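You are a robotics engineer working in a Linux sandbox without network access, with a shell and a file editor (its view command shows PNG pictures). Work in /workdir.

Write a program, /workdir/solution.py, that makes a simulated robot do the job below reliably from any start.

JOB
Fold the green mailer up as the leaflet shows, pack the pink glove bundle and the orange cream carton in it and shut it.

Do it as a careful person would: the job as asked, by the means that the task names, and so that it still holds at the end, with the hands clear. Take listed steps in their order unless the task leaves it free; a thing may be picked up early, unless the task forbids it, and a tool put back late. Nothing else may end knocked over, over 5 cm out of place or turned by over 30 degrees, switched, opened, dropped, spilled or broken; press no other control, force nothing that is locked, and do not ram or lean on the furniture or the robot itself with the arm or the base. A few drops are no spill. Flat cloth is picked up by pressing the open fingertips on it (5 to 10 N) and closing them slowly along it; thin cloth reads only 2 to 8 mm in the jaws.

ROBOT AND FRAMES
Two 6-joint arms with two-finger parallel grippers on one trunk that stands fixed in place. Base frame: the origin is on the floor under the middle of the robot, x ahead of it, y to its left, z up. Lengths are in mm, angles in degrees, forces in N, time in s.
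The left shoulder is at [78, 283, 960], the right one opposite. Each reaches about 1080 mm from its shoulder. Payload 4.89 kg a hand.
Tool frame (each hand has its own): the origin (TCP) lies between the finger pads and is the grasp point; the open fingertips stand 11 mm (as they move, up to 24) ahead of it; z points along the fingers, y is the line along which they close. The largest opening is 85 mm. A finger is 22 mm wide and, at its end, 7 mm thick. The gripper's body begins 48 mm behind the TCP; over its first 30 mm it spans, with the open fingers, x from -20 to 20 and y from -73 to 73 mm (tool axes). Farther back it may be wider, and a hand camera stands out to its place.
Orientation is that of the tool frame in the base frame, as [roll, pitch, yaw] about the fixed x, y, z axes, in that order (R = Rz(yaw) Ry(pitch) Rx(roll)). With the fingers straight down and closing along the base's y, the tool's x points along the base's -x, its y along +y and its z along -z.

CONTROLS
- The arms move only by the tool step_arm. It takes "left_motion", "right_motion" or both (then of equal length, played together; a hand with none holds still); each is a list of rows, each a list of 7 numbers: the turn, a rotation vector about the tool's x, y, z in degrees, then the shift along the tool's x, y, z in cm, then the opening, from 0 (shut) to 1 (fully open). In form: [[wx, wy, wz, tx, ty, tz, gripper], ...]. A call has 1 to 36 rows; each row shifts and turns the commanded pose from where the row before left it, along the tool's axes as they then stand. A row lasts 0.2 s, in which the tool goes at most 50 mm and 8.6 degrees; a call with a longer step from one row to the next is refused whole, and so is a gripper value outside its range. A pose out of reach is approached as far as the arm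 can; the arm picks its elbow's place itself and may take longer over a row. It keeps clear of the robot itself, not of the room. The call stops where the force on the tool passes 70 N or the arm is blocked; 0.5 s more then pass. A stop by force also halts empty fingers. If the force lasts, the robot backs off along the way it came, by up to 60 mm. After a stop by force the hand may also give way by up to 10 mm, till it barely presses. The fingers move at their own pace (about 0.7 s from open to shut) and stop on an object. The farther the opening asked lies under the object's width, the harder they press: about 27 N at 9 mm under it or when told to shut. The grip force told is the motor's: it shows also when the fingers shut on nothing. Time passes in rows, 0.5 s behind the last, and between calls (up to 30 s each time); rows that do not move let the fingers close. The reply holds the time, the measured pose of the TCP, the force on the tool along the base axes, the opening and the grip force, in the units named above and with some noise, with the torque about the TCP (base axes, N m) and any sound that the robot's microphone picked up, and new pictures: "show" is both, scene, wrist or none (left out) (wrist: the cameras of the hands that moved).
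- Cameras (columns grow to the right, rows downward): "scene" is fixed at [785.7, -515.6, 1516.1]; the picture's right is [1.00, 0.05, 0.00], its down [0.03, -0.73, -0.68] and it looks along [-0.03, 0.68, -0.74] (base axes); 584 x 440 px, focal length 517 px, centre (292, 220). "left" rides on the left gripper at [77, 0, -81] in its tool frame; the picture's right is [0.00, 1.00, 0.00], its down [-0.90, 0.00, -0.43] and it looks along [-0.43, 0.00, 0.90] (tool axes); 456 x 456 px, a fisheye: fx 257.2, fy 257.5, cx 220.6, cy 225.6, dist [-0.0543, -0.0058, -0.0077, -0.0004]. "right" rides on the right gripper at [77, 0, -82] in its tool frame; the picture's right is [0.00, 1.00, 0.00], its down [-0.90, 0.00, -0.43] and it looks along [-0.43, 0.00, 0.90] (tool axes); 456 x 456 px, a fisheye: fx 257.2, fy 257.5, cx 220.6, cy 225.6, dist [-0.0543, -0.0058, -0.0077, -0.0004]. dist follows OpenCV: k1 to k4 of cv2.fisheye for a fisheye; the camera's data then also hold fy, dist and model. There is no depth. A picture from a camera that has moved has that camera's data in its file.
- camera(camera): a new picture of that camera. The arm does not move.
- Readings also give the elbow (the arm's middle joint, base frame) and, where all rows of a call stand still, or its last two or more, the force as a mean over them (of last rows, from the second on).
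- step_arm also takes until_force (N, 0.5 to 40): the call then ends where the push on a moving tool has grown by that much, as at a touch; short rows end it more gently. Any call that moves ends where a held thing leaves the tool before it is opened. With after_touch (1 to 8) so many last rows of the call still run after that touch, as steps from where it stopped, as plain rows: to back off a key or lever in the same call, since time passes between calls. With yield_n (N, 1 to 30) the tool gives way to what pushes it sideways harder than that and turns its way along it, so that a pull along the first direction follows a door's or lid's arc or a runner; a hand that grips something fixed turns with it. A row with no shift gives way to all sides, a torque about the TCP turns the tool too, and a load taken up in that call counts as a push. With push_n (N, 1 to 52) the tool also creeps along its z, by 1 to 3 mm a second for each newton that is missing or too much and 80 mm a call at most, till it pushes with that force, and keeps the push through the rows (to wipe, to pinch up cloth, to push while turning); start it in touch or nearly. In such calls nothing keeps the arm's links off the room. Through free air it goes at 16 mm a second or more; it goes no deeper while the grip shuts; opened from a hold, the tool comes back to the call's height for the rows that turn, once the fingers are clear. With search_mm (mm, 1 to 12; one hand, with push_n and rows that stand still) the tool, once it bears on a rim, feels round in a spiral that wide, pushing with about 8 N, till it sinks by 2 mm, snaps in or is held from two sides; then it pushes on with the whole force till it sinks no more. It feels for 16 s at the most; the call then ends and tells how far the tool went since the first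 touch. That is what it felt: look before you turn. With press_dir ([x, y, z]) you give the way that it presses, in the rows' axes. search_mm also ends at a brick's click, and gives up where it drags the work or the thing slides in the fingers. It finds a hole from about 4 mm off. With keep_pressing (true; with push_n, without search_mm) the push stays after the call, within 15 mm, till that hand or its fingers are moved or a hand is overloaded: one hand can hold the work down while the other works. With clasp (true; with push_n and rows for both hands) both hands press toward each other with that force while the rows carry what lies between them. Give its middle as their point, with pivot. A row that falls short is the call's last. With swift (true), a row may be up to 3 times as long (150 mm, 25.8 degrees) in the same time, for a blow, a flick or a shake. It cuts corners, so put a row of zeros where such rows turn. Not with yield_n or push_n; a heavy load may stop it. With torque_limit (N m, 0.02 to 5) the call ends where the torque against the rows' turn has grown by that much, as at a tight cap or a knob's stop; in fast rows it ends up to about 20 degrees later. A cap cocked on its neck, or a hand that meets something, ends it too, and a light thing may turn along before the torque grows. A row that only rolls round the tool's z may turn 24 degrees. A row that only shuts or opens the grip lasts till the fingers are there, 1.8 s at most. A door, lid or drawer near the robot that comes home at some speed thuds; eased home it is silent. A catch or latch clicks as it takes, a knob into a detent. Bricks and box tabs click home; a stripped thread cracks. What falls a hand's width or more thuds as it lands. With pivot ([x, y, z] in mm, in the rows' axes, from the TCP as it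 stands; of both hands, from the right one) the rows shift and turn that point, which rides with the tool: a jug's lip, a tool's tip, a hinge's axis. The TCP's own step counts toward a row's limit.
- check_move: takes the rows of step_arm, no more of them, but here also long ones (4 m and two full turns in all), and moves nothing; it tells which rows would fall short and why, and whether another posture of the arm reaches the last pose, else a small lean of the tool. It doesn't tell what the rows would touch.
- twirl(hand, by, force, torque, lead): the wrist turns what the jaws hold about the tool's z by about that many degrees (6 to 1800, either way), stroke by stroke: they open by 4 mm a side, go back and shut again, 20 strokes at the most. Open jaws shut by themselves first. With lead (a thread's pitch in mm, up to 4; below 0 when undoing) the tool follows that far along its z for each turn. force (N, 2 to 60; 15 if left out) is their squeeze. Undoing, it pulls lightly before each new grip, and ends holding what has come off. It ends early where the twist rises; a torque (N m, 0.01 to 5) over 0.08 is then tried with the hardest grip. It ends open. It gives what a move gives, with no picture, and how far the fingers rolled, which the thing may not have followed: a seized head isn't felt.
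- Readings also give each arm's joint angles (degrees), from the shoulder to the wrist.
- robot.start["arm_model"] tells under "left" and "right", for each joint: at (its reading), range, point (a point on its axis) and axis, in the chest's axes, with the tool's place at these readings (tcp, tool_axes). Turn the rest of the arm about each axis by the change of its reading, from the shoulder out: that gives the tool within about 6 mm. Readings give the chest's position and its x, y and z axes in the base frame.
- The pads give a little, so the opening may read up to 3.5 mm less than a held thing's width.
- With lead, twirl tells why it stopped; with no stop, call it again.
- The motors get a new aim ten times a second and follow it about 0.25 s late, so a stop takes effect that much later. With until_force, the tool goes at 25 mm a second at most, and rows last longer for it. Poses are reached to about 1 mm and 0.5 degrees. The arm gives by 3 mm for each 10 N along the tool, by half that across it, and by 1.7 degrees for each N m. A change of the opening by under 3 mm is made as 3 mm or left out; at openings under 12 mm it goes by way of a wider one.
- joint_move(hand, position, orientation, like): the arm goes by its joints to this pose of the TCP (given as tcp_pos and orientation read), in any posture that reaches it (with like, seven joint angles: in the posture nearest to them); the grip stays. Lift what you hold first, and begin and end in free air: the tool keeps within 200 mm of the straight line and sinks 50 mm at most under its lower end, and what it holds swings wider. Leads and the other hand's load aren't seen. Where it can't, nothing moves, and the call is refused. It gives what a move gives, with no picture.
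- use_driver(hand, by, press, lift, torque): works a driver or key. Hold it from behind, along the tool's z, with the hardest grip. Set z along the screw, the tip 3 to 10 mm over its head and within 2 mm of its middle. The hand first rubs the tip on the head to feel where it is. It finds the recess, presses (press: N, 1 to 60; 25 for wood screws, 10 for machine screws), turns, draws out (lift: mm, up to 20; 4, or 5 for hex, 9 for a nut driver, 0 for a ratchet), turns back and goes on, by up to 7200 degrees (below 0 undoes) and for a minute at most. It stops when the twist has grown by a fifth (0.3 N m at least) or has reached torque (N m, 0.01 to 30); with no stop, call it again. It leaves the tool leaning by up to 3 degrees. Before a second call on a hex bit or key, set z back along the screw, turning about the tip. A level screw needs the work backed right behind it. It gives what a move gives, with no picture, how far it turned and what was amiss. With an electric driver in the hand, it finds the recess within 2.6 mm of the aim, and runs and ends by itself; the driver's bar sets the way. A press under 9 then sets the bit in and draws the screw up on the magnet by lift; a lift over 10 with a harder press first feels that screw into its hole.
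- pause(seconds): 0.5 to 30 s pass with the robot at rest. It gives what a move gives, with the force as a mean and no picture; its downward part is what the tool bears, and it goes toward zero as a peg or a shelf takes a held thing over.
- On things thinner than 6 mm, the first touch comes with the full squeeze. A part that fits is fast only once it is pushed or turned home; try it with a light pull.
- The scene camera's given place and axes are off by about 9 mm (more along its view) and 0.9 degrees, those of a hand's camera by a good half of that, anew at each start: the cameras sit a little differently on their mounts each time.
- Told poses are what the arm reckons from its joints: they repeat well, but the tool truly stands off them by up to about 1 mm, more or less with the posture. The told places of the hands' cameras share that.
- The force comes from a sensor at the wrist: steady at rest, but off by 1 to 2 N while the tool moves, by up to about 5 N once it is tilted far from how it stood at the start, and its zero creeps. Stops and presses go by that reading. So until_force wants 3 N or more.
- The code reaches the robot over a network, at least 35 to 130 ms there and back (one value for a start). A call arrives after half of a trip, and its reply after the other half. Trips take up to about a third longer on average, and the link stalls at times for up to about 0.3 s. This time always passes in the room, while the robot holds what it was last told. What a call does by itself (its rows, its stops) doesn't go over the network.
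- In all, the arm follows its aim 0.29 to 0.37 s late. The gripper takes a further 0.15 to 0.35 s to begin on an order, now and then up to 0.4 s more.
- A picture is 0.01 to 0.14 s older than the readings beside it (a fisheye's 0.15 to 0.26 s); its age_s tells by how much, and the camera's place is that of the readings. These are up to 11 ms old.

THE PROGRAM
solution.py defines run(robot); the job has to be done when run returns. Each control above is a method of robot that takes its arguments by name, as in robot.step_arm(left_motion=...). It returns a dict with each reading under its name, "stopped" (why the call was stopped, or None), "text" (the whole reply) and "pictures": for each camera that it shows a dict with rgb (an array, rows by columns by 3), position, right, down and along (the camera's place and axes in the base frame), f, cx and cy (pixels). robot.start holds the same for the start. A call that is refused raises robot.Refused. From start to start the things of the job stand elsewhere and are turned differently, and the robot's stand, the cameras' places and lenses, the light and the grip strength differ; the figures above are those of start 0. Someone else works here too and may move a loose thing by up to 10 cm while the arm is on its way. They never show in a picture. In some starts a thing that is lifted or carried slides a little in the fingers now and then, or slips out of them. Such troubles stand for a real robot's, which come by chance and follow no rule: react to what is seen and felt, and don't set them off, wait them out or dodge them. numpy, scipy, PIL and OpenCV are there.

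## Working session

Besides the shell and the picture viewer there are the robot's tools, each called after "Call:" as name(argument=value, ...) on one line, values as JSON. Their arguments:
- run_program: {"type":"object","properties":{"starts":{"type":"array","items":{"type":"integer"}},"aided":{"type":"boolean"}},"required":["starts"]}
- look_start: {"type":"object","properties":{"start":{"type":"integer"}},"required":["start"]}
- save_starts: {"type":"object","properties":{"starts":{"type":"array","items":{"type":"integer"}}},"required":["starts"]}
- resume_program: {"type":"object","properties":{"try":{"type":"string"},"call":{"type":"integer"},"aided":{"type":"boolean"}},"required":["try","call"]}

Start 0 reads:
t: 0.0
left_tcp_pos: [593.4, 353.3, 1035.8]
left_orientation: [180.0, 0.1, -180.0]
left_ft_force: [0.0, 0.0, 0.0]
left_moment: [0.0, 0.0, 0.0]
left_grip_width: 85.3
left_grasp_force: 0.2
left_joint angles: [-7.3, 5.8, 0.0, 99.8, 105.6, 90.0, -7.3]
left_elbow: [103.0, 418.0, 1383.1]
right_tcp_pos: [568.1, -183.0, 1061.7]
right_orientation: [180.0, 0.1, 180.0]
right_ft_force: [0.0, 0.0, 0.0]
right_moment: [0.0, 0.0, 0.0]
right_grip_width: 85.3
right_grasp_force: 0.0
right_joint angles: [11.2, 8.1, 0.0, 93.2, 101.4, 90.0, 11.2]
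right_elbow: [117.2, -401.8, 1381.0]
chest position: [0.1, 0.0, 960.1]
chest axes: [[1.0, -0.0002, 0.0], [0.0002, 1.0, 0.0], [0.0, 0.0, 1.0]]
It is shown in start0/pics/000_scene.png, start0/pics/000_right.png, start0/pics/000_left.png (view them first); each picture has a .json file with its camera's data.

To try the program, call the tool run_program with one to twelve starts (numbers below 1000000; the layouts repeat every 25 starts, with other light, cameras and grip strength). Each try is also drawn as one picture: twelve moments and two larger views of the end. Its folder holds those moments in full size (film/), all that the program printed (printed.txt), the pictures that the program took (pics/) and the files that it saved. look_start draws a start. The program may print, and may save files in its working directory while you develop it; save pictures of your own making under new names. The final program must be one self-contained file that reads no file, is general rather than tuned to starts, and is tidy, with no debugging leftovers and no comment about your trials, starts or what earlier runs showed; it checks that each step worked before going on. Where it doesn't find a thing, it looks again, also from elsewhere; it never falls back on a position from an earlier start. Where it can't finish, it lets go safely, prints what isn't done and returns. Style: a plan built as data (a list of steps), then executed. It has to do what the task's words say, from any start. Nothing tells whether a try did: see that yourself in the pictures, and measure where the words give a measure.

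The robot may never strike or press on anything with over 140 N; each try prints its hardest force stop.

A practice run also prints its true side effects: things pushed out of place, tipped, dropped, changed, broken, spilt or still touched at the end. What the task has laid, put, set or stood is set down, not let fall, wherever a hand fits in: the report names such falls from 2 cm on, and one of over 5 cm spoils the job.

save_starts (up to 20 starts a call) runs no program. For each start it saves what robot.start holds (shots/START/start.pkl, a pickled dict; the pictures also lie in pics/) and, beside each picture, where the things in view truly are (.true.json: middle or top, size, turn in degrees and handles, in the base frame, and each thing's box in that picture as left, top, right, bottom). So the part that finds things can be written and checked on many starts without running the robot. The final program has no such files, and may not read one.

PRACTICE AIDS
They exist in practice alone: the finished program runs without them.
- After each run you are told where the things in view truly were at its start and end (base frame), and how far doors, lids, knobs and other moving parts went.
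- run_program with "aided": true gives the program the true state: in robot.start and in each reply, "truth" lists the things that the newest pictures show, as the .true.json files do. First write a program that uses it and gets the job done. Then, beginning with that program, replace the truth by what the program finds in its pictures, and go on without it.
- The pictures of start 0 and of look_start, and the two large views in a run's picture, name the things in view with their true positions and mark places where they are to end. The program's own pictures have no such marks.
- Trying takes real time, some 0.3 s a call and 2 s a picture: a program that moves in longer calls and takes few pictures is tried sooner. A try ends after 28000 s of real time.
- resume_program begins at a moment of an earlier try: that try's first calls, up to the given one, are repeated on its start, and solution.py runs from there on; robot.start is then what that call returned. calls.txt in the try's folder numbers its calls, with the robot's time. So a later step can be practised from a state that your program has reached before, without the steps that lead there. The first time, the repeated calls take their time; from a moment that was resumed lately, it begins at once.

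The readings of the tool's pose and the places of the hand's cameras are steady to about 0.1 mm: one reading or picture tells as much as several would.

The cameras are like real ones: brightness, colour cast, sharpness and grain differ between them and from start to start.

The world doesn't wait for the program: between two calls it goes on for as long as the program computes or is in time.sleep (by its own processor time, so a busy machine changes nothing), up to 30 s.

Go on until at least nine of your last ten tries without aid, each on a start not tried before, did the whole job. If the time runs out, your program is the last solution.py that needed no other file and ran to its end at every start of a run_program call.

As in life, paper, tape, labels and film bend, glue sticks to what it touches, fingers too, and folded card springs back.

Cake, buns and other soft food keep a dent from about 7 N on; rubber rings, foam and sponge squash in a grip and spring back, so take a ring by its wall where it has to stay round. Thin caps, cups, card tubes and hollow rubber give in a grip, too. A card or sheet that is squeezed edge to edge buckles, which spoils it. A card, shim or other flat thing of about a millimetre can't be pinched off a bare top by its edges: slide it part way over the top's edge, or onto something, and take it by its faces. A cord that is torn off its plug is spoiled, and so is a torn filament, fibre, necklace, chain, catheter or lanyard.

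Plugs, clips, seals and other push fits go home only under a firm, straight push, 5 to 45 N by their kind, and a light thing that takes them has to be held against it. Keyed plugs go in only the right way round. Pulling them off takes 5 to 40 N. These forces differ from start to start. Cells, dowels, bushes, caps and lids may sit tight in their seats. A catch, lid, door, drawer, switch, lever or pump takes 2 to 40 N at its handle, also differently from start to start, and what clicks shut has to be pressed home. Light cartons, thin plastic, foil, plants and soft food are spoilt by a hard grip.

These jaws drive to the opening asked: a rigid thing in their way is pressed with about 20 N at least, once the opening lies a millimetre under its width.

```bash
cd /workdir; ls -laR . | head -50; cat start0/pics/*.json; nproc; free -g
```

```text
.:
total 16
drwxr-xr-x  4 agent agent 4096 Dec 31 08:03 .
drwxr-xr-x 22 root  root  4096 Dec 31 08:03 ..
drwxr-xr-x  2 agent agent 4096 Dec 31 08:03 pics
drwxr-xr-x  3 agent agent 4096 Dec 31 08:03 start0

./pics:
total 8
drwxr-xr-x 2 agent agent 4096 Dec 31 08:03 .
drwxr-xr-x 4 agent agent 4096 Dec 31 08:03 ..

./start0:
total 12
drwxr-xr-x 3 agent agent 4096 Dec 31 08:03 .
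drwxr-xr-x 4 agent agent 4096 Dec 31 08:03 ..
drwxr-xr-x 2 agent agent 4096 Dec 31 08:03 pics

./start0/pics:
total 972
drwxr-xr-x 2 agent agent   4096 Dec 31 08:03 .
drwxr-xr-x 3 agent agent   4096 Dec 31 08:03 ..
-rw-r--r-- 1 agent agent    274 Jan  1  1970 000_left.json
-rw-r--r-- 1 agent agent 265257 Jan  1  1970 000_left.png
-rw-r--r-- 1 agent agent    273 Jan  1  1970 000_right.json
-rw-r--r-- 1 agent agent 313733 Jan  1  1970 000_right.png
-rw-r--r-- 1 agent agent    195 Jan  1  1970 000_scene.json
-rw-r--r-- 1 agent agent 392735 Jan  1  1970 000_scene.png
{"position": [515.8, 352.9, 1116.5], "right": [0.0004, 1.0, -0.0002], "down": [0.9022, -0.0003, 0.4314], "along": [0.4314, -0.0003, -0.9022], "f": 257.2, "cx": 220.6, "cy": 225.6, "fy": 257.5, "dist": [-0.0543, -0.0058, -0.0077, -0.0004], "model": "fisheye", "age_s": 0.185}{"position": [490.5, -183.4, 1143.8], "right": [-0.0004, 1.0, 0.0004], "down": [0.9021, 0.0003, 0.4315], "along": [0.4315, 0.0005, -0.9021], "f": 257.2, "cx": 220.6, "cy": 225.6, "fy": 257.5, "dist": [-0.0543, -0.0058, -0.0077, -0.0004], "model": "fisheye", "age_s": 0.209}{"position": [785.7, -515.6, 1516.1], "right": [0.999, 0.0455, 0.0], "down": [0.0335, -0.7346, -0.6776], "along": [-0.0309, 0.6769, -0.7354], "f": 517.3, "cx": 292.0, "cy": 220.0, "age_s": 0.038}2
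               total        used        free      shared  buff/cache   available
Mem:               3           0           3           0           0           3
Swap:              0           0           0
```

View /workdir/start0/pics/000_scene.png

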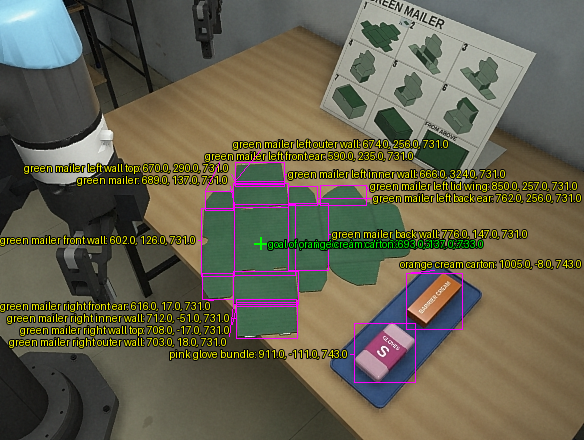

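View /workdir/start0/pics/000_right.png

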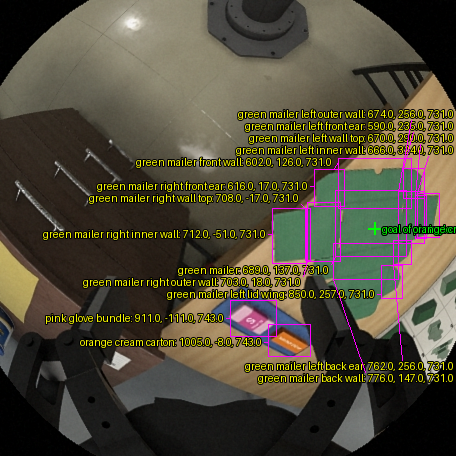

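View /workdir/start0/pics/000_left.png

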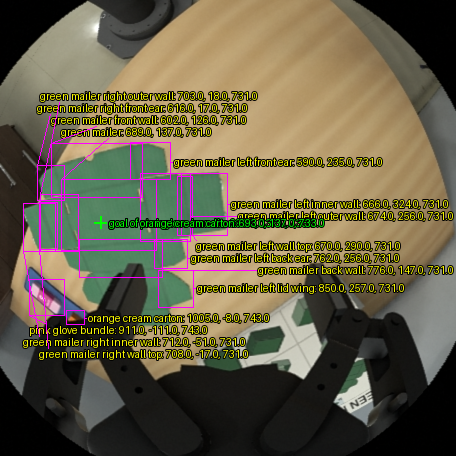

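Call:
save_starts(starts=[0,1,2,3,4,5,6,7,8,9,10,11,12,13,14,15,16,17,18,19])

```text
shots/0: start.pkl, pics/000_scene.true.json, pics/000_right.true.json, pics/000_left.true.json
shots/1: start.pkl, pics/000_scene.true.json, pics/000_right.true.json, pics/000_left.true.json
shots/2: start.pkl, pics/000_scene.true.json, pics/000_right.true.json, pics/000_left.true.json
shots/3: start.pkl, pics/000_scene.true.json, pics/000_right.true.json, pics/000_left.true.json
shots/4: start.pkl, pics/000_scene.true.json, pics/000_right.true.json, pics/000_left.true.json
shots/5: start.pkl, pics/000_scene.true.json, pics/000_right.true.json, pics/000_left.true.json
shots/6: start.pkl, pics/000_scene.true.json, pics/000_right.true.json, pics/000_left.true.json
shots/7: start.pkl, pics/000_scene.true.json, pics/000_right.true.json, pics/000_left.true.json
shots/8: start.pkl, pics/000_scene.true.json, pics/000_right.true.json, pics/000_left.true.json
shots/9: start.pkl, pics/000_scene.true.json, pics/000_right.true.json, pics/000_left.true.json
shots/10: start.pkl, pics/000_scene.true.json, pics/000_right.true.json, pics/000_left.true.json
shots/11: start.pkl, pics/000_scene.true.json, pics/000_right.true.json, pics/000_left.true.json
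shots/12: start.pkl, pics/000_scene.true.json, pics/000_right.true.json, pics/000_left.true.json
shots/13: start.pkl, pics/000_scene.true.json, pics/000_right.true.json, pics/000_left.true.json
shots/14: start.pkl, pics/000_scene.true.json, pics/000_right.true.json, pics/000_left.true.json
shots/15: start.pkl, pics/000_scene.true.json, pics/000_right.true.json, pics/000_left.true.json
shots/16: start.pkl, pics/000_scene.true.json, pics/000_right.true.json, pics/000_left.true.json
shots/17: start.pkl, pics/000_scene.true.json, pics/000_right.true.json, pics/000_left.true.json
shots/18: start.pkl, pics/000_scene.true.json, pics/000_right.true.json, pics/000_left.true.json
shots/19: start.pkl, pics/000_scene.true.json, pics/000_right.true.json, pics/000_left.true.json
```

Call:
save_starts(starts=[20,21,22,23,24])

```text
shots/20: start.pkl, pics/000_scene.true.json, pics/000_right.true.json, pics/000_left.true.json
shots/21: start.pkl, pics/000_scene.true.json, pics/000_right.true.json, pics/000_left.true.json
shots/22: start.pkl, pics/000_scene.true.json, pics/000_right.true.json, pics/000_left.true.json
shots/23: start.pkl, pics/000_scene.true.json, pics/000_right.true.json, pics/000_left.true.json
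shots/24: start.pkl, pics/000_scene.true.json, pics/000_right.true.json, pics/000_left.true.json
```

```bash
cd /workdir; ls shots/0/pics; cat shots/0/pics/000_scene.true.json; python3 -c "
import pickle
d=pickle.load(open('shots/0/start.pkl','rb'))
for k,v in d.items():
    if k!='pictures': print(k,v)
print({k:{a:(b if a!='rgb' else b.shape) for a,b in v.items()} for k,v in d['pictures'].items()})
"; python3 --version; pip list 2>/dev/null
```

```text
000_left.json
000_left.png
000_left.true.json
000_right.json
000_right.png
000_right.true.json
000_scene.json
000_scene.png
000_scene.true.json
{"time_s": 0.0, "things": [{"name": "green mailer", "centre": [689.0, 137.0, 731.0], "size": [176.0, 113.0, 3.0], "yaw": -83.0, "tilt": 0, "foot_top_z": [730.0, 733.0], "box": [234, 204, 295, 275]}, {"name": "pink glove bundle", "centre": [911.0, -111.0, 743.0], "size": [52.0, 100.0, 18.0], "yaw": -42.0, "tilt": 0, "foot_top_z": [734.0, 752.0], "box": [354, 323, 415, 382]}, {"name": "green mailer inside", "top": [693.0, 137.0, 733.0], "size": [132.0, 86.0], "yaw": -83.0}, {"name": "orange cream carton", "centre": [1005.0, -8.0, 743.0], "size": [40.0, 110.0, 19.0], "yaw": -42.0, "tilt": 0, "foot_top_z": [734.0, 753.0], "box": [406, 273, 462, 329]}, {"name": "green mailer left inner wall", "centre": [666.0, 324.0, 731.0], "handles": [[663.0, 348.0, 731.0]], "moves": "turns", "axis": [0.99, 0.12, 0.0], "pivot": [670.0, 294.0, 731.0], "now": 0.0, "shut_open": [90.0, 0.0], "box": [235, 162, 284, 184]}, {"name": "green mailer left wall top", "centre": [670.0, 290.0, 731.0], "moves": "turns", "axis": [0.99, 0.12, 0.0], "pivot": [671.0, 287.0, 731.0], "now": 0.0, "shut_open": [90.0, 0.0], "box": [235, 181, 284, 186]}, {"name": "green mailer left front ear", "centre": [590.0, 235.0, 731.0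], "handles": [[591.0, 255.0, 731.0]], "moves": "turns", "axis": [0.99, 0.12, 0.0], "pivot": [591.0, 210.0, 731.0], "now": -0.0, "shut_open": [90.0, 0.0], "box": [205, 191, 233, 210]}, {"name": "green mailer left outer wall", "centre": [674.0, 256.0, 731.0], "moves": "turns", "axis": [0.99, 0.12, 0.0], "pivot": [678.0, 224.0, 731.0], "now": -0.0, "shut_open": [90.0, 0.0], "box": [233, 183, 288, 207]}, {"name": "green mailer left back ear", "centre": [762.0, 256.0, 731.0], "handles": [[755.0, 275.0, 731.0]], "moves": "turns", "axis": [0.99, 0.12, 0.0], "pivot": [767.0, 232.0, 731.0], "now": 0.0, "shut_open": [90.0, 0.0], "box": [288, 186, 317, 205]}, {"name": "green mailer front wall", "centre": [602.0, 126.0, 731.0], "moves": "turns", "axis": [-0.12, 0.99, 0.0], "pivot": [633.0, 130.0, 731.0], "now": 0.0, "shut_open": [90.0, 0.0], "box": [201, 208, 234, 276]}, {"name": "green mailer right inner wall", "centre": [712.0, -51.0, 731.0], "handles": [[715.0, -74.0, 731.0]], "moves": "turns", "axis": [-0.99, -0.12, 0.0], "pivot": [708.0, -20.0, 731.0], "now": 0.0, "shut_open": [90.0, 0.0], "box": [236, 302, 297, 338]}, {"name": "green mailer right front ear", "centre": [616.0, 17.0, 731.0], "handles": [[622.0, -2.0, 731.0]], "moves": "turns", "axis": [-0.99, -0.12, 0.0], "pivot": [611.0, 42.0, 731.0], "now": -0.0, "shut_open": [90.0, 0.0], "box": [202, 273, 233, 299]}, {"name": "green mailer right wall top", "centre": [708.0, -17.0, 731.0], "moves": "turns", "axis": [-0.99, -0.12, 0.0], "pivot": [707.0, -14.0, 731.0], "now": 0.0, "shut_open": [90.0, 0.0], "box": [236, 299, 296, 306]}, {"name": "green mailer right outer wall", "centre": [703.0, 18.0, 731.0], "moves": "turns", "axis": [-0.99, -0.12, 0.0], "pivot": [700.0, 49.0, 731.0], "now": -0.0, "shut_open": [90.0, 0.0], "box":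 [233, 271, 298, 304]}, {"name": "green mailer left lid wing", "centre": [850.0, 257.0, 731.0], "handles": [[859.0, 281.0, 731.0]], "moves": "turns", "axis": [0.99, 0.12, 0.0], "pivot": [851.0, 234.0, 731.0], "now": 0.0, "shut_open": [90.0, 0.0], "box": [320, 185, 366, 205]}, {"name": "green mailer back wall", "centre": [776.0, 147.0, 731.0], "moves": "turns", "axis": [0.12, -0.99, 0.0], "pivot": [745.0, 144.0, 731.0], "now": -0.0, "shut_open": [90.0, 0.0], "box": [288, 203, 328, 270]}]}stopped None
text t: 0.0
left_tcp_pos: [593.4, 353.3, 1035.8]
left_orientation: [180.0, 0.1, -180.0]
left_ft_force: [0.0, 0.0, 0.0]
left_moment: [0.0, 0.0, 0.0]
left_grip_width: 85.3
left_grasp_force: 0.2
left_joint angles: [-7.3, 5.8, 0.0, 99.8, 105.6, 90.0, -7.3]
left_elbow: [103.0, 418.0, 1383.1]
right_tcp_pos: [568.1, -183.0, 1061.7]
right_orientation: [180.0, 0.1, 180.0]
right_ft_force: [0.0, 0.0, 0.0]
right_moment: [0.0, 0.0, 0.0]
right_grip_width: 85.3
right_grasp_force: 0.0
right_joint angles: [11.2, 8.1, 0.0, 93.2, 101.4, 90.0, 11.2]
right_elbow: [117.2, -401.8, 1381.0]
chest position: [0.1, 0.0, 960.1]
chest axes: [[1.0, -0.0002, 0.0], [0.0002, 1.0, 0.0], [0.0, 0.0, 1.0]]
t 0.0
left_tcp_pos [593.4, 353.3, 1035.8]
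left_orientation [180.0, 0.1, -180.0]
left_ft_force [0.0, 0.0, 0.0]
left_moment [0.0, 0.0, 0.0]
left_grip_width 85.3
left_grasp_force 0.2
left_joint angles [-7.3, 5.8, 0.0, 99.8, 105.6, 90.0, -7.3]
left_elbow [103.0, 418.0, 1383.1]
right_tcp_pos [568.1, -183.0, 1061.7]
right_orientation [180.0, 0.1, 180.0]
right_ft_force [0.0, 0.0, 0.0]
right_moment [0.0, 0.0, 0.0]
right_grip_width 85.3
right_grasp_force 0.0
right_joint angles [11.2, 8.1, 0.0, 93.2, 101.4, 90.0, 11.2]
right_elbow [117.2, -401.8, 1381.0]
chest position [0.1, 0.0, 960.1]
chest axes [[1.0, -0.0002, 0.0], [0.0002, 1.0, 0.0], [0.0, 0.0, 1.0]]
arm_model {'left': {'at': [-7.32, 5.77, 0.0, 99.77, 105.59, 89.99, -7.35], 'range': [[-170.0, 170.0], [-95.0, 112.0], [0.0, 0.0], [2.0, 164.0], [-66.0, 273.0], [-170.0, 170.0], [-175.0, 175.0]], 'point': [[60.0, 420.0, 0.0], [77.6, 283.1, 0.0], [77.6, 283.1, 0.0], [103.3, 418.5, 422.8], [477.9, 466.6, 317.8], [494.1, 340.7, 317.8], [593.3, 353.4, 217.9]], 'axis': [[0.0, 0.0, -1.0], [-0.1274, 0.9919, 0.0], [0.0, 0.0, 0.0], [-0.1274, 0.9919, 0.0], [0.1274, -0.9919, 0.0], [0.9919, 0.1274, 0.0009], [-0.0009, 0.0, 1.0]], 'slides': [False, False, False, False, False, False, False], 'tcp': [593.5, 353.4, 75.9], 'tool_axes': [[-1.0, 0.0005, -0.0009], [0.0005, 1.0, 0.0], [0.0009, 0.0, -1.0]]}, 'right': {'at': [11.19, 8.1, 0.0, 93.22, 101.38, 89.99, 11.16], 'range': [[-170.0, 170.0], [-95.0, 112.0], [0.0, 0.0], [2.0, 164.0], [-66.0, 273.0], [-170.0, 170.0], [-175.0, 175.0]], 'point': [[60.0, -420.0, 0.0], [33.2, -284.6, 0.0], [33.2, -284.6, 0.0], [117.4, -401.5, 420.8], [494.5, -327.0, 343.8], [469.8, -202.4, 343.8], [568.0, -182.9, 243.9]], 'axis': [[0.0, 0.0, 1.0], [-0.194, 0.981, 0.0], [0.0, 0.0, 0.0], [-0.194, 0.981, 0.0], [0.194, -0.981, 0.0], [-0.981, -0.194, -0.001], [0.001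, 0.0004, -1.0]], 'slides': [False, False, False, False, False, False, False], 'tcp': [568.2, -182.9, 101.8], 'tool_axes': [[-1.0, -0.0005, -0.001], [-0.0005, 1.0, 0.0004], [0.001, 0.0004, -1.0]]}}
{'scene': {'position': array([ 785.7, -515.6, 1516.1]), 'right': array([0.999 , 0.0455, 0.    ]), 'down': array([ 0.0335, -0.7346, -0.6776]), 'along': array([-0.0309,  0.6769, -0.7354]), 'f': 517.3, 'cx': 292.0, 'cy': 220.0, 'age_s': 0.038, 'rgb': (440, 584, 3)}, 'right': {'position': array([ 490.5, -183.4, 1143.8]), 'right': array([-4.e-04,  1.e+00,  4.e-04]), 'down': array([9.021e-01, 3.000e-04, 4.315e-01]), 'along': array([ 4.315e-01,  5.000e-04, -9.021e-01]), 'f': 257.2, 'cx': 220.6, 'cy': 225.6, 'fy': 257.5, 'dist': array([-0.0543, -0.0058, -0.0077, -0.0004]), 'model': 'fisheye', 'age_s': 0.209, 'rgb': (456, 456, 3)}, 'left': {'position': array([ 515.8,  352.9, 1116.5]), 'right': array([ 4.e-04,  1.e+00, -2.e-04]), 'down': array([ 9.022e-01, -3.000e-04,  4.314e-01]), 'along': array([ 4.314e-01, -3.000e-04, -9.022e-01]), 'f': 257.2, 'cx': 220.6, 'cy': 225.6, 'fy': 257.5, 'dist': array([-0.0543, -0.0058, -0.0077, -0.0004]), 'model': 'fisheye', 'age_s': 0.185, 'rgb': (456, 456, 3)}}
Python 3.13.15
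```

```bash
cd /workdir; mkdir -p tmp; python3 -c "
from PIL import Image
for part in range(3):
    im=Image.new('RGB',(584*3,440*3))
    for i in range(9):
        s=part*9+i
        if s<25:
            im.paste(Image.open(f'shots/{s}/pics/000_scene.png'),(584*(i%3),440*(i//3)))
    im.save(f'tmp/m{part}.png')
im=Image.open('shots/0/pics/000_scene.png').crop((310,0,550,180)).resize((1440,1080),Image.LANCZOS).save('tmp/leaf.png')
"
```

```text
(no output)
```

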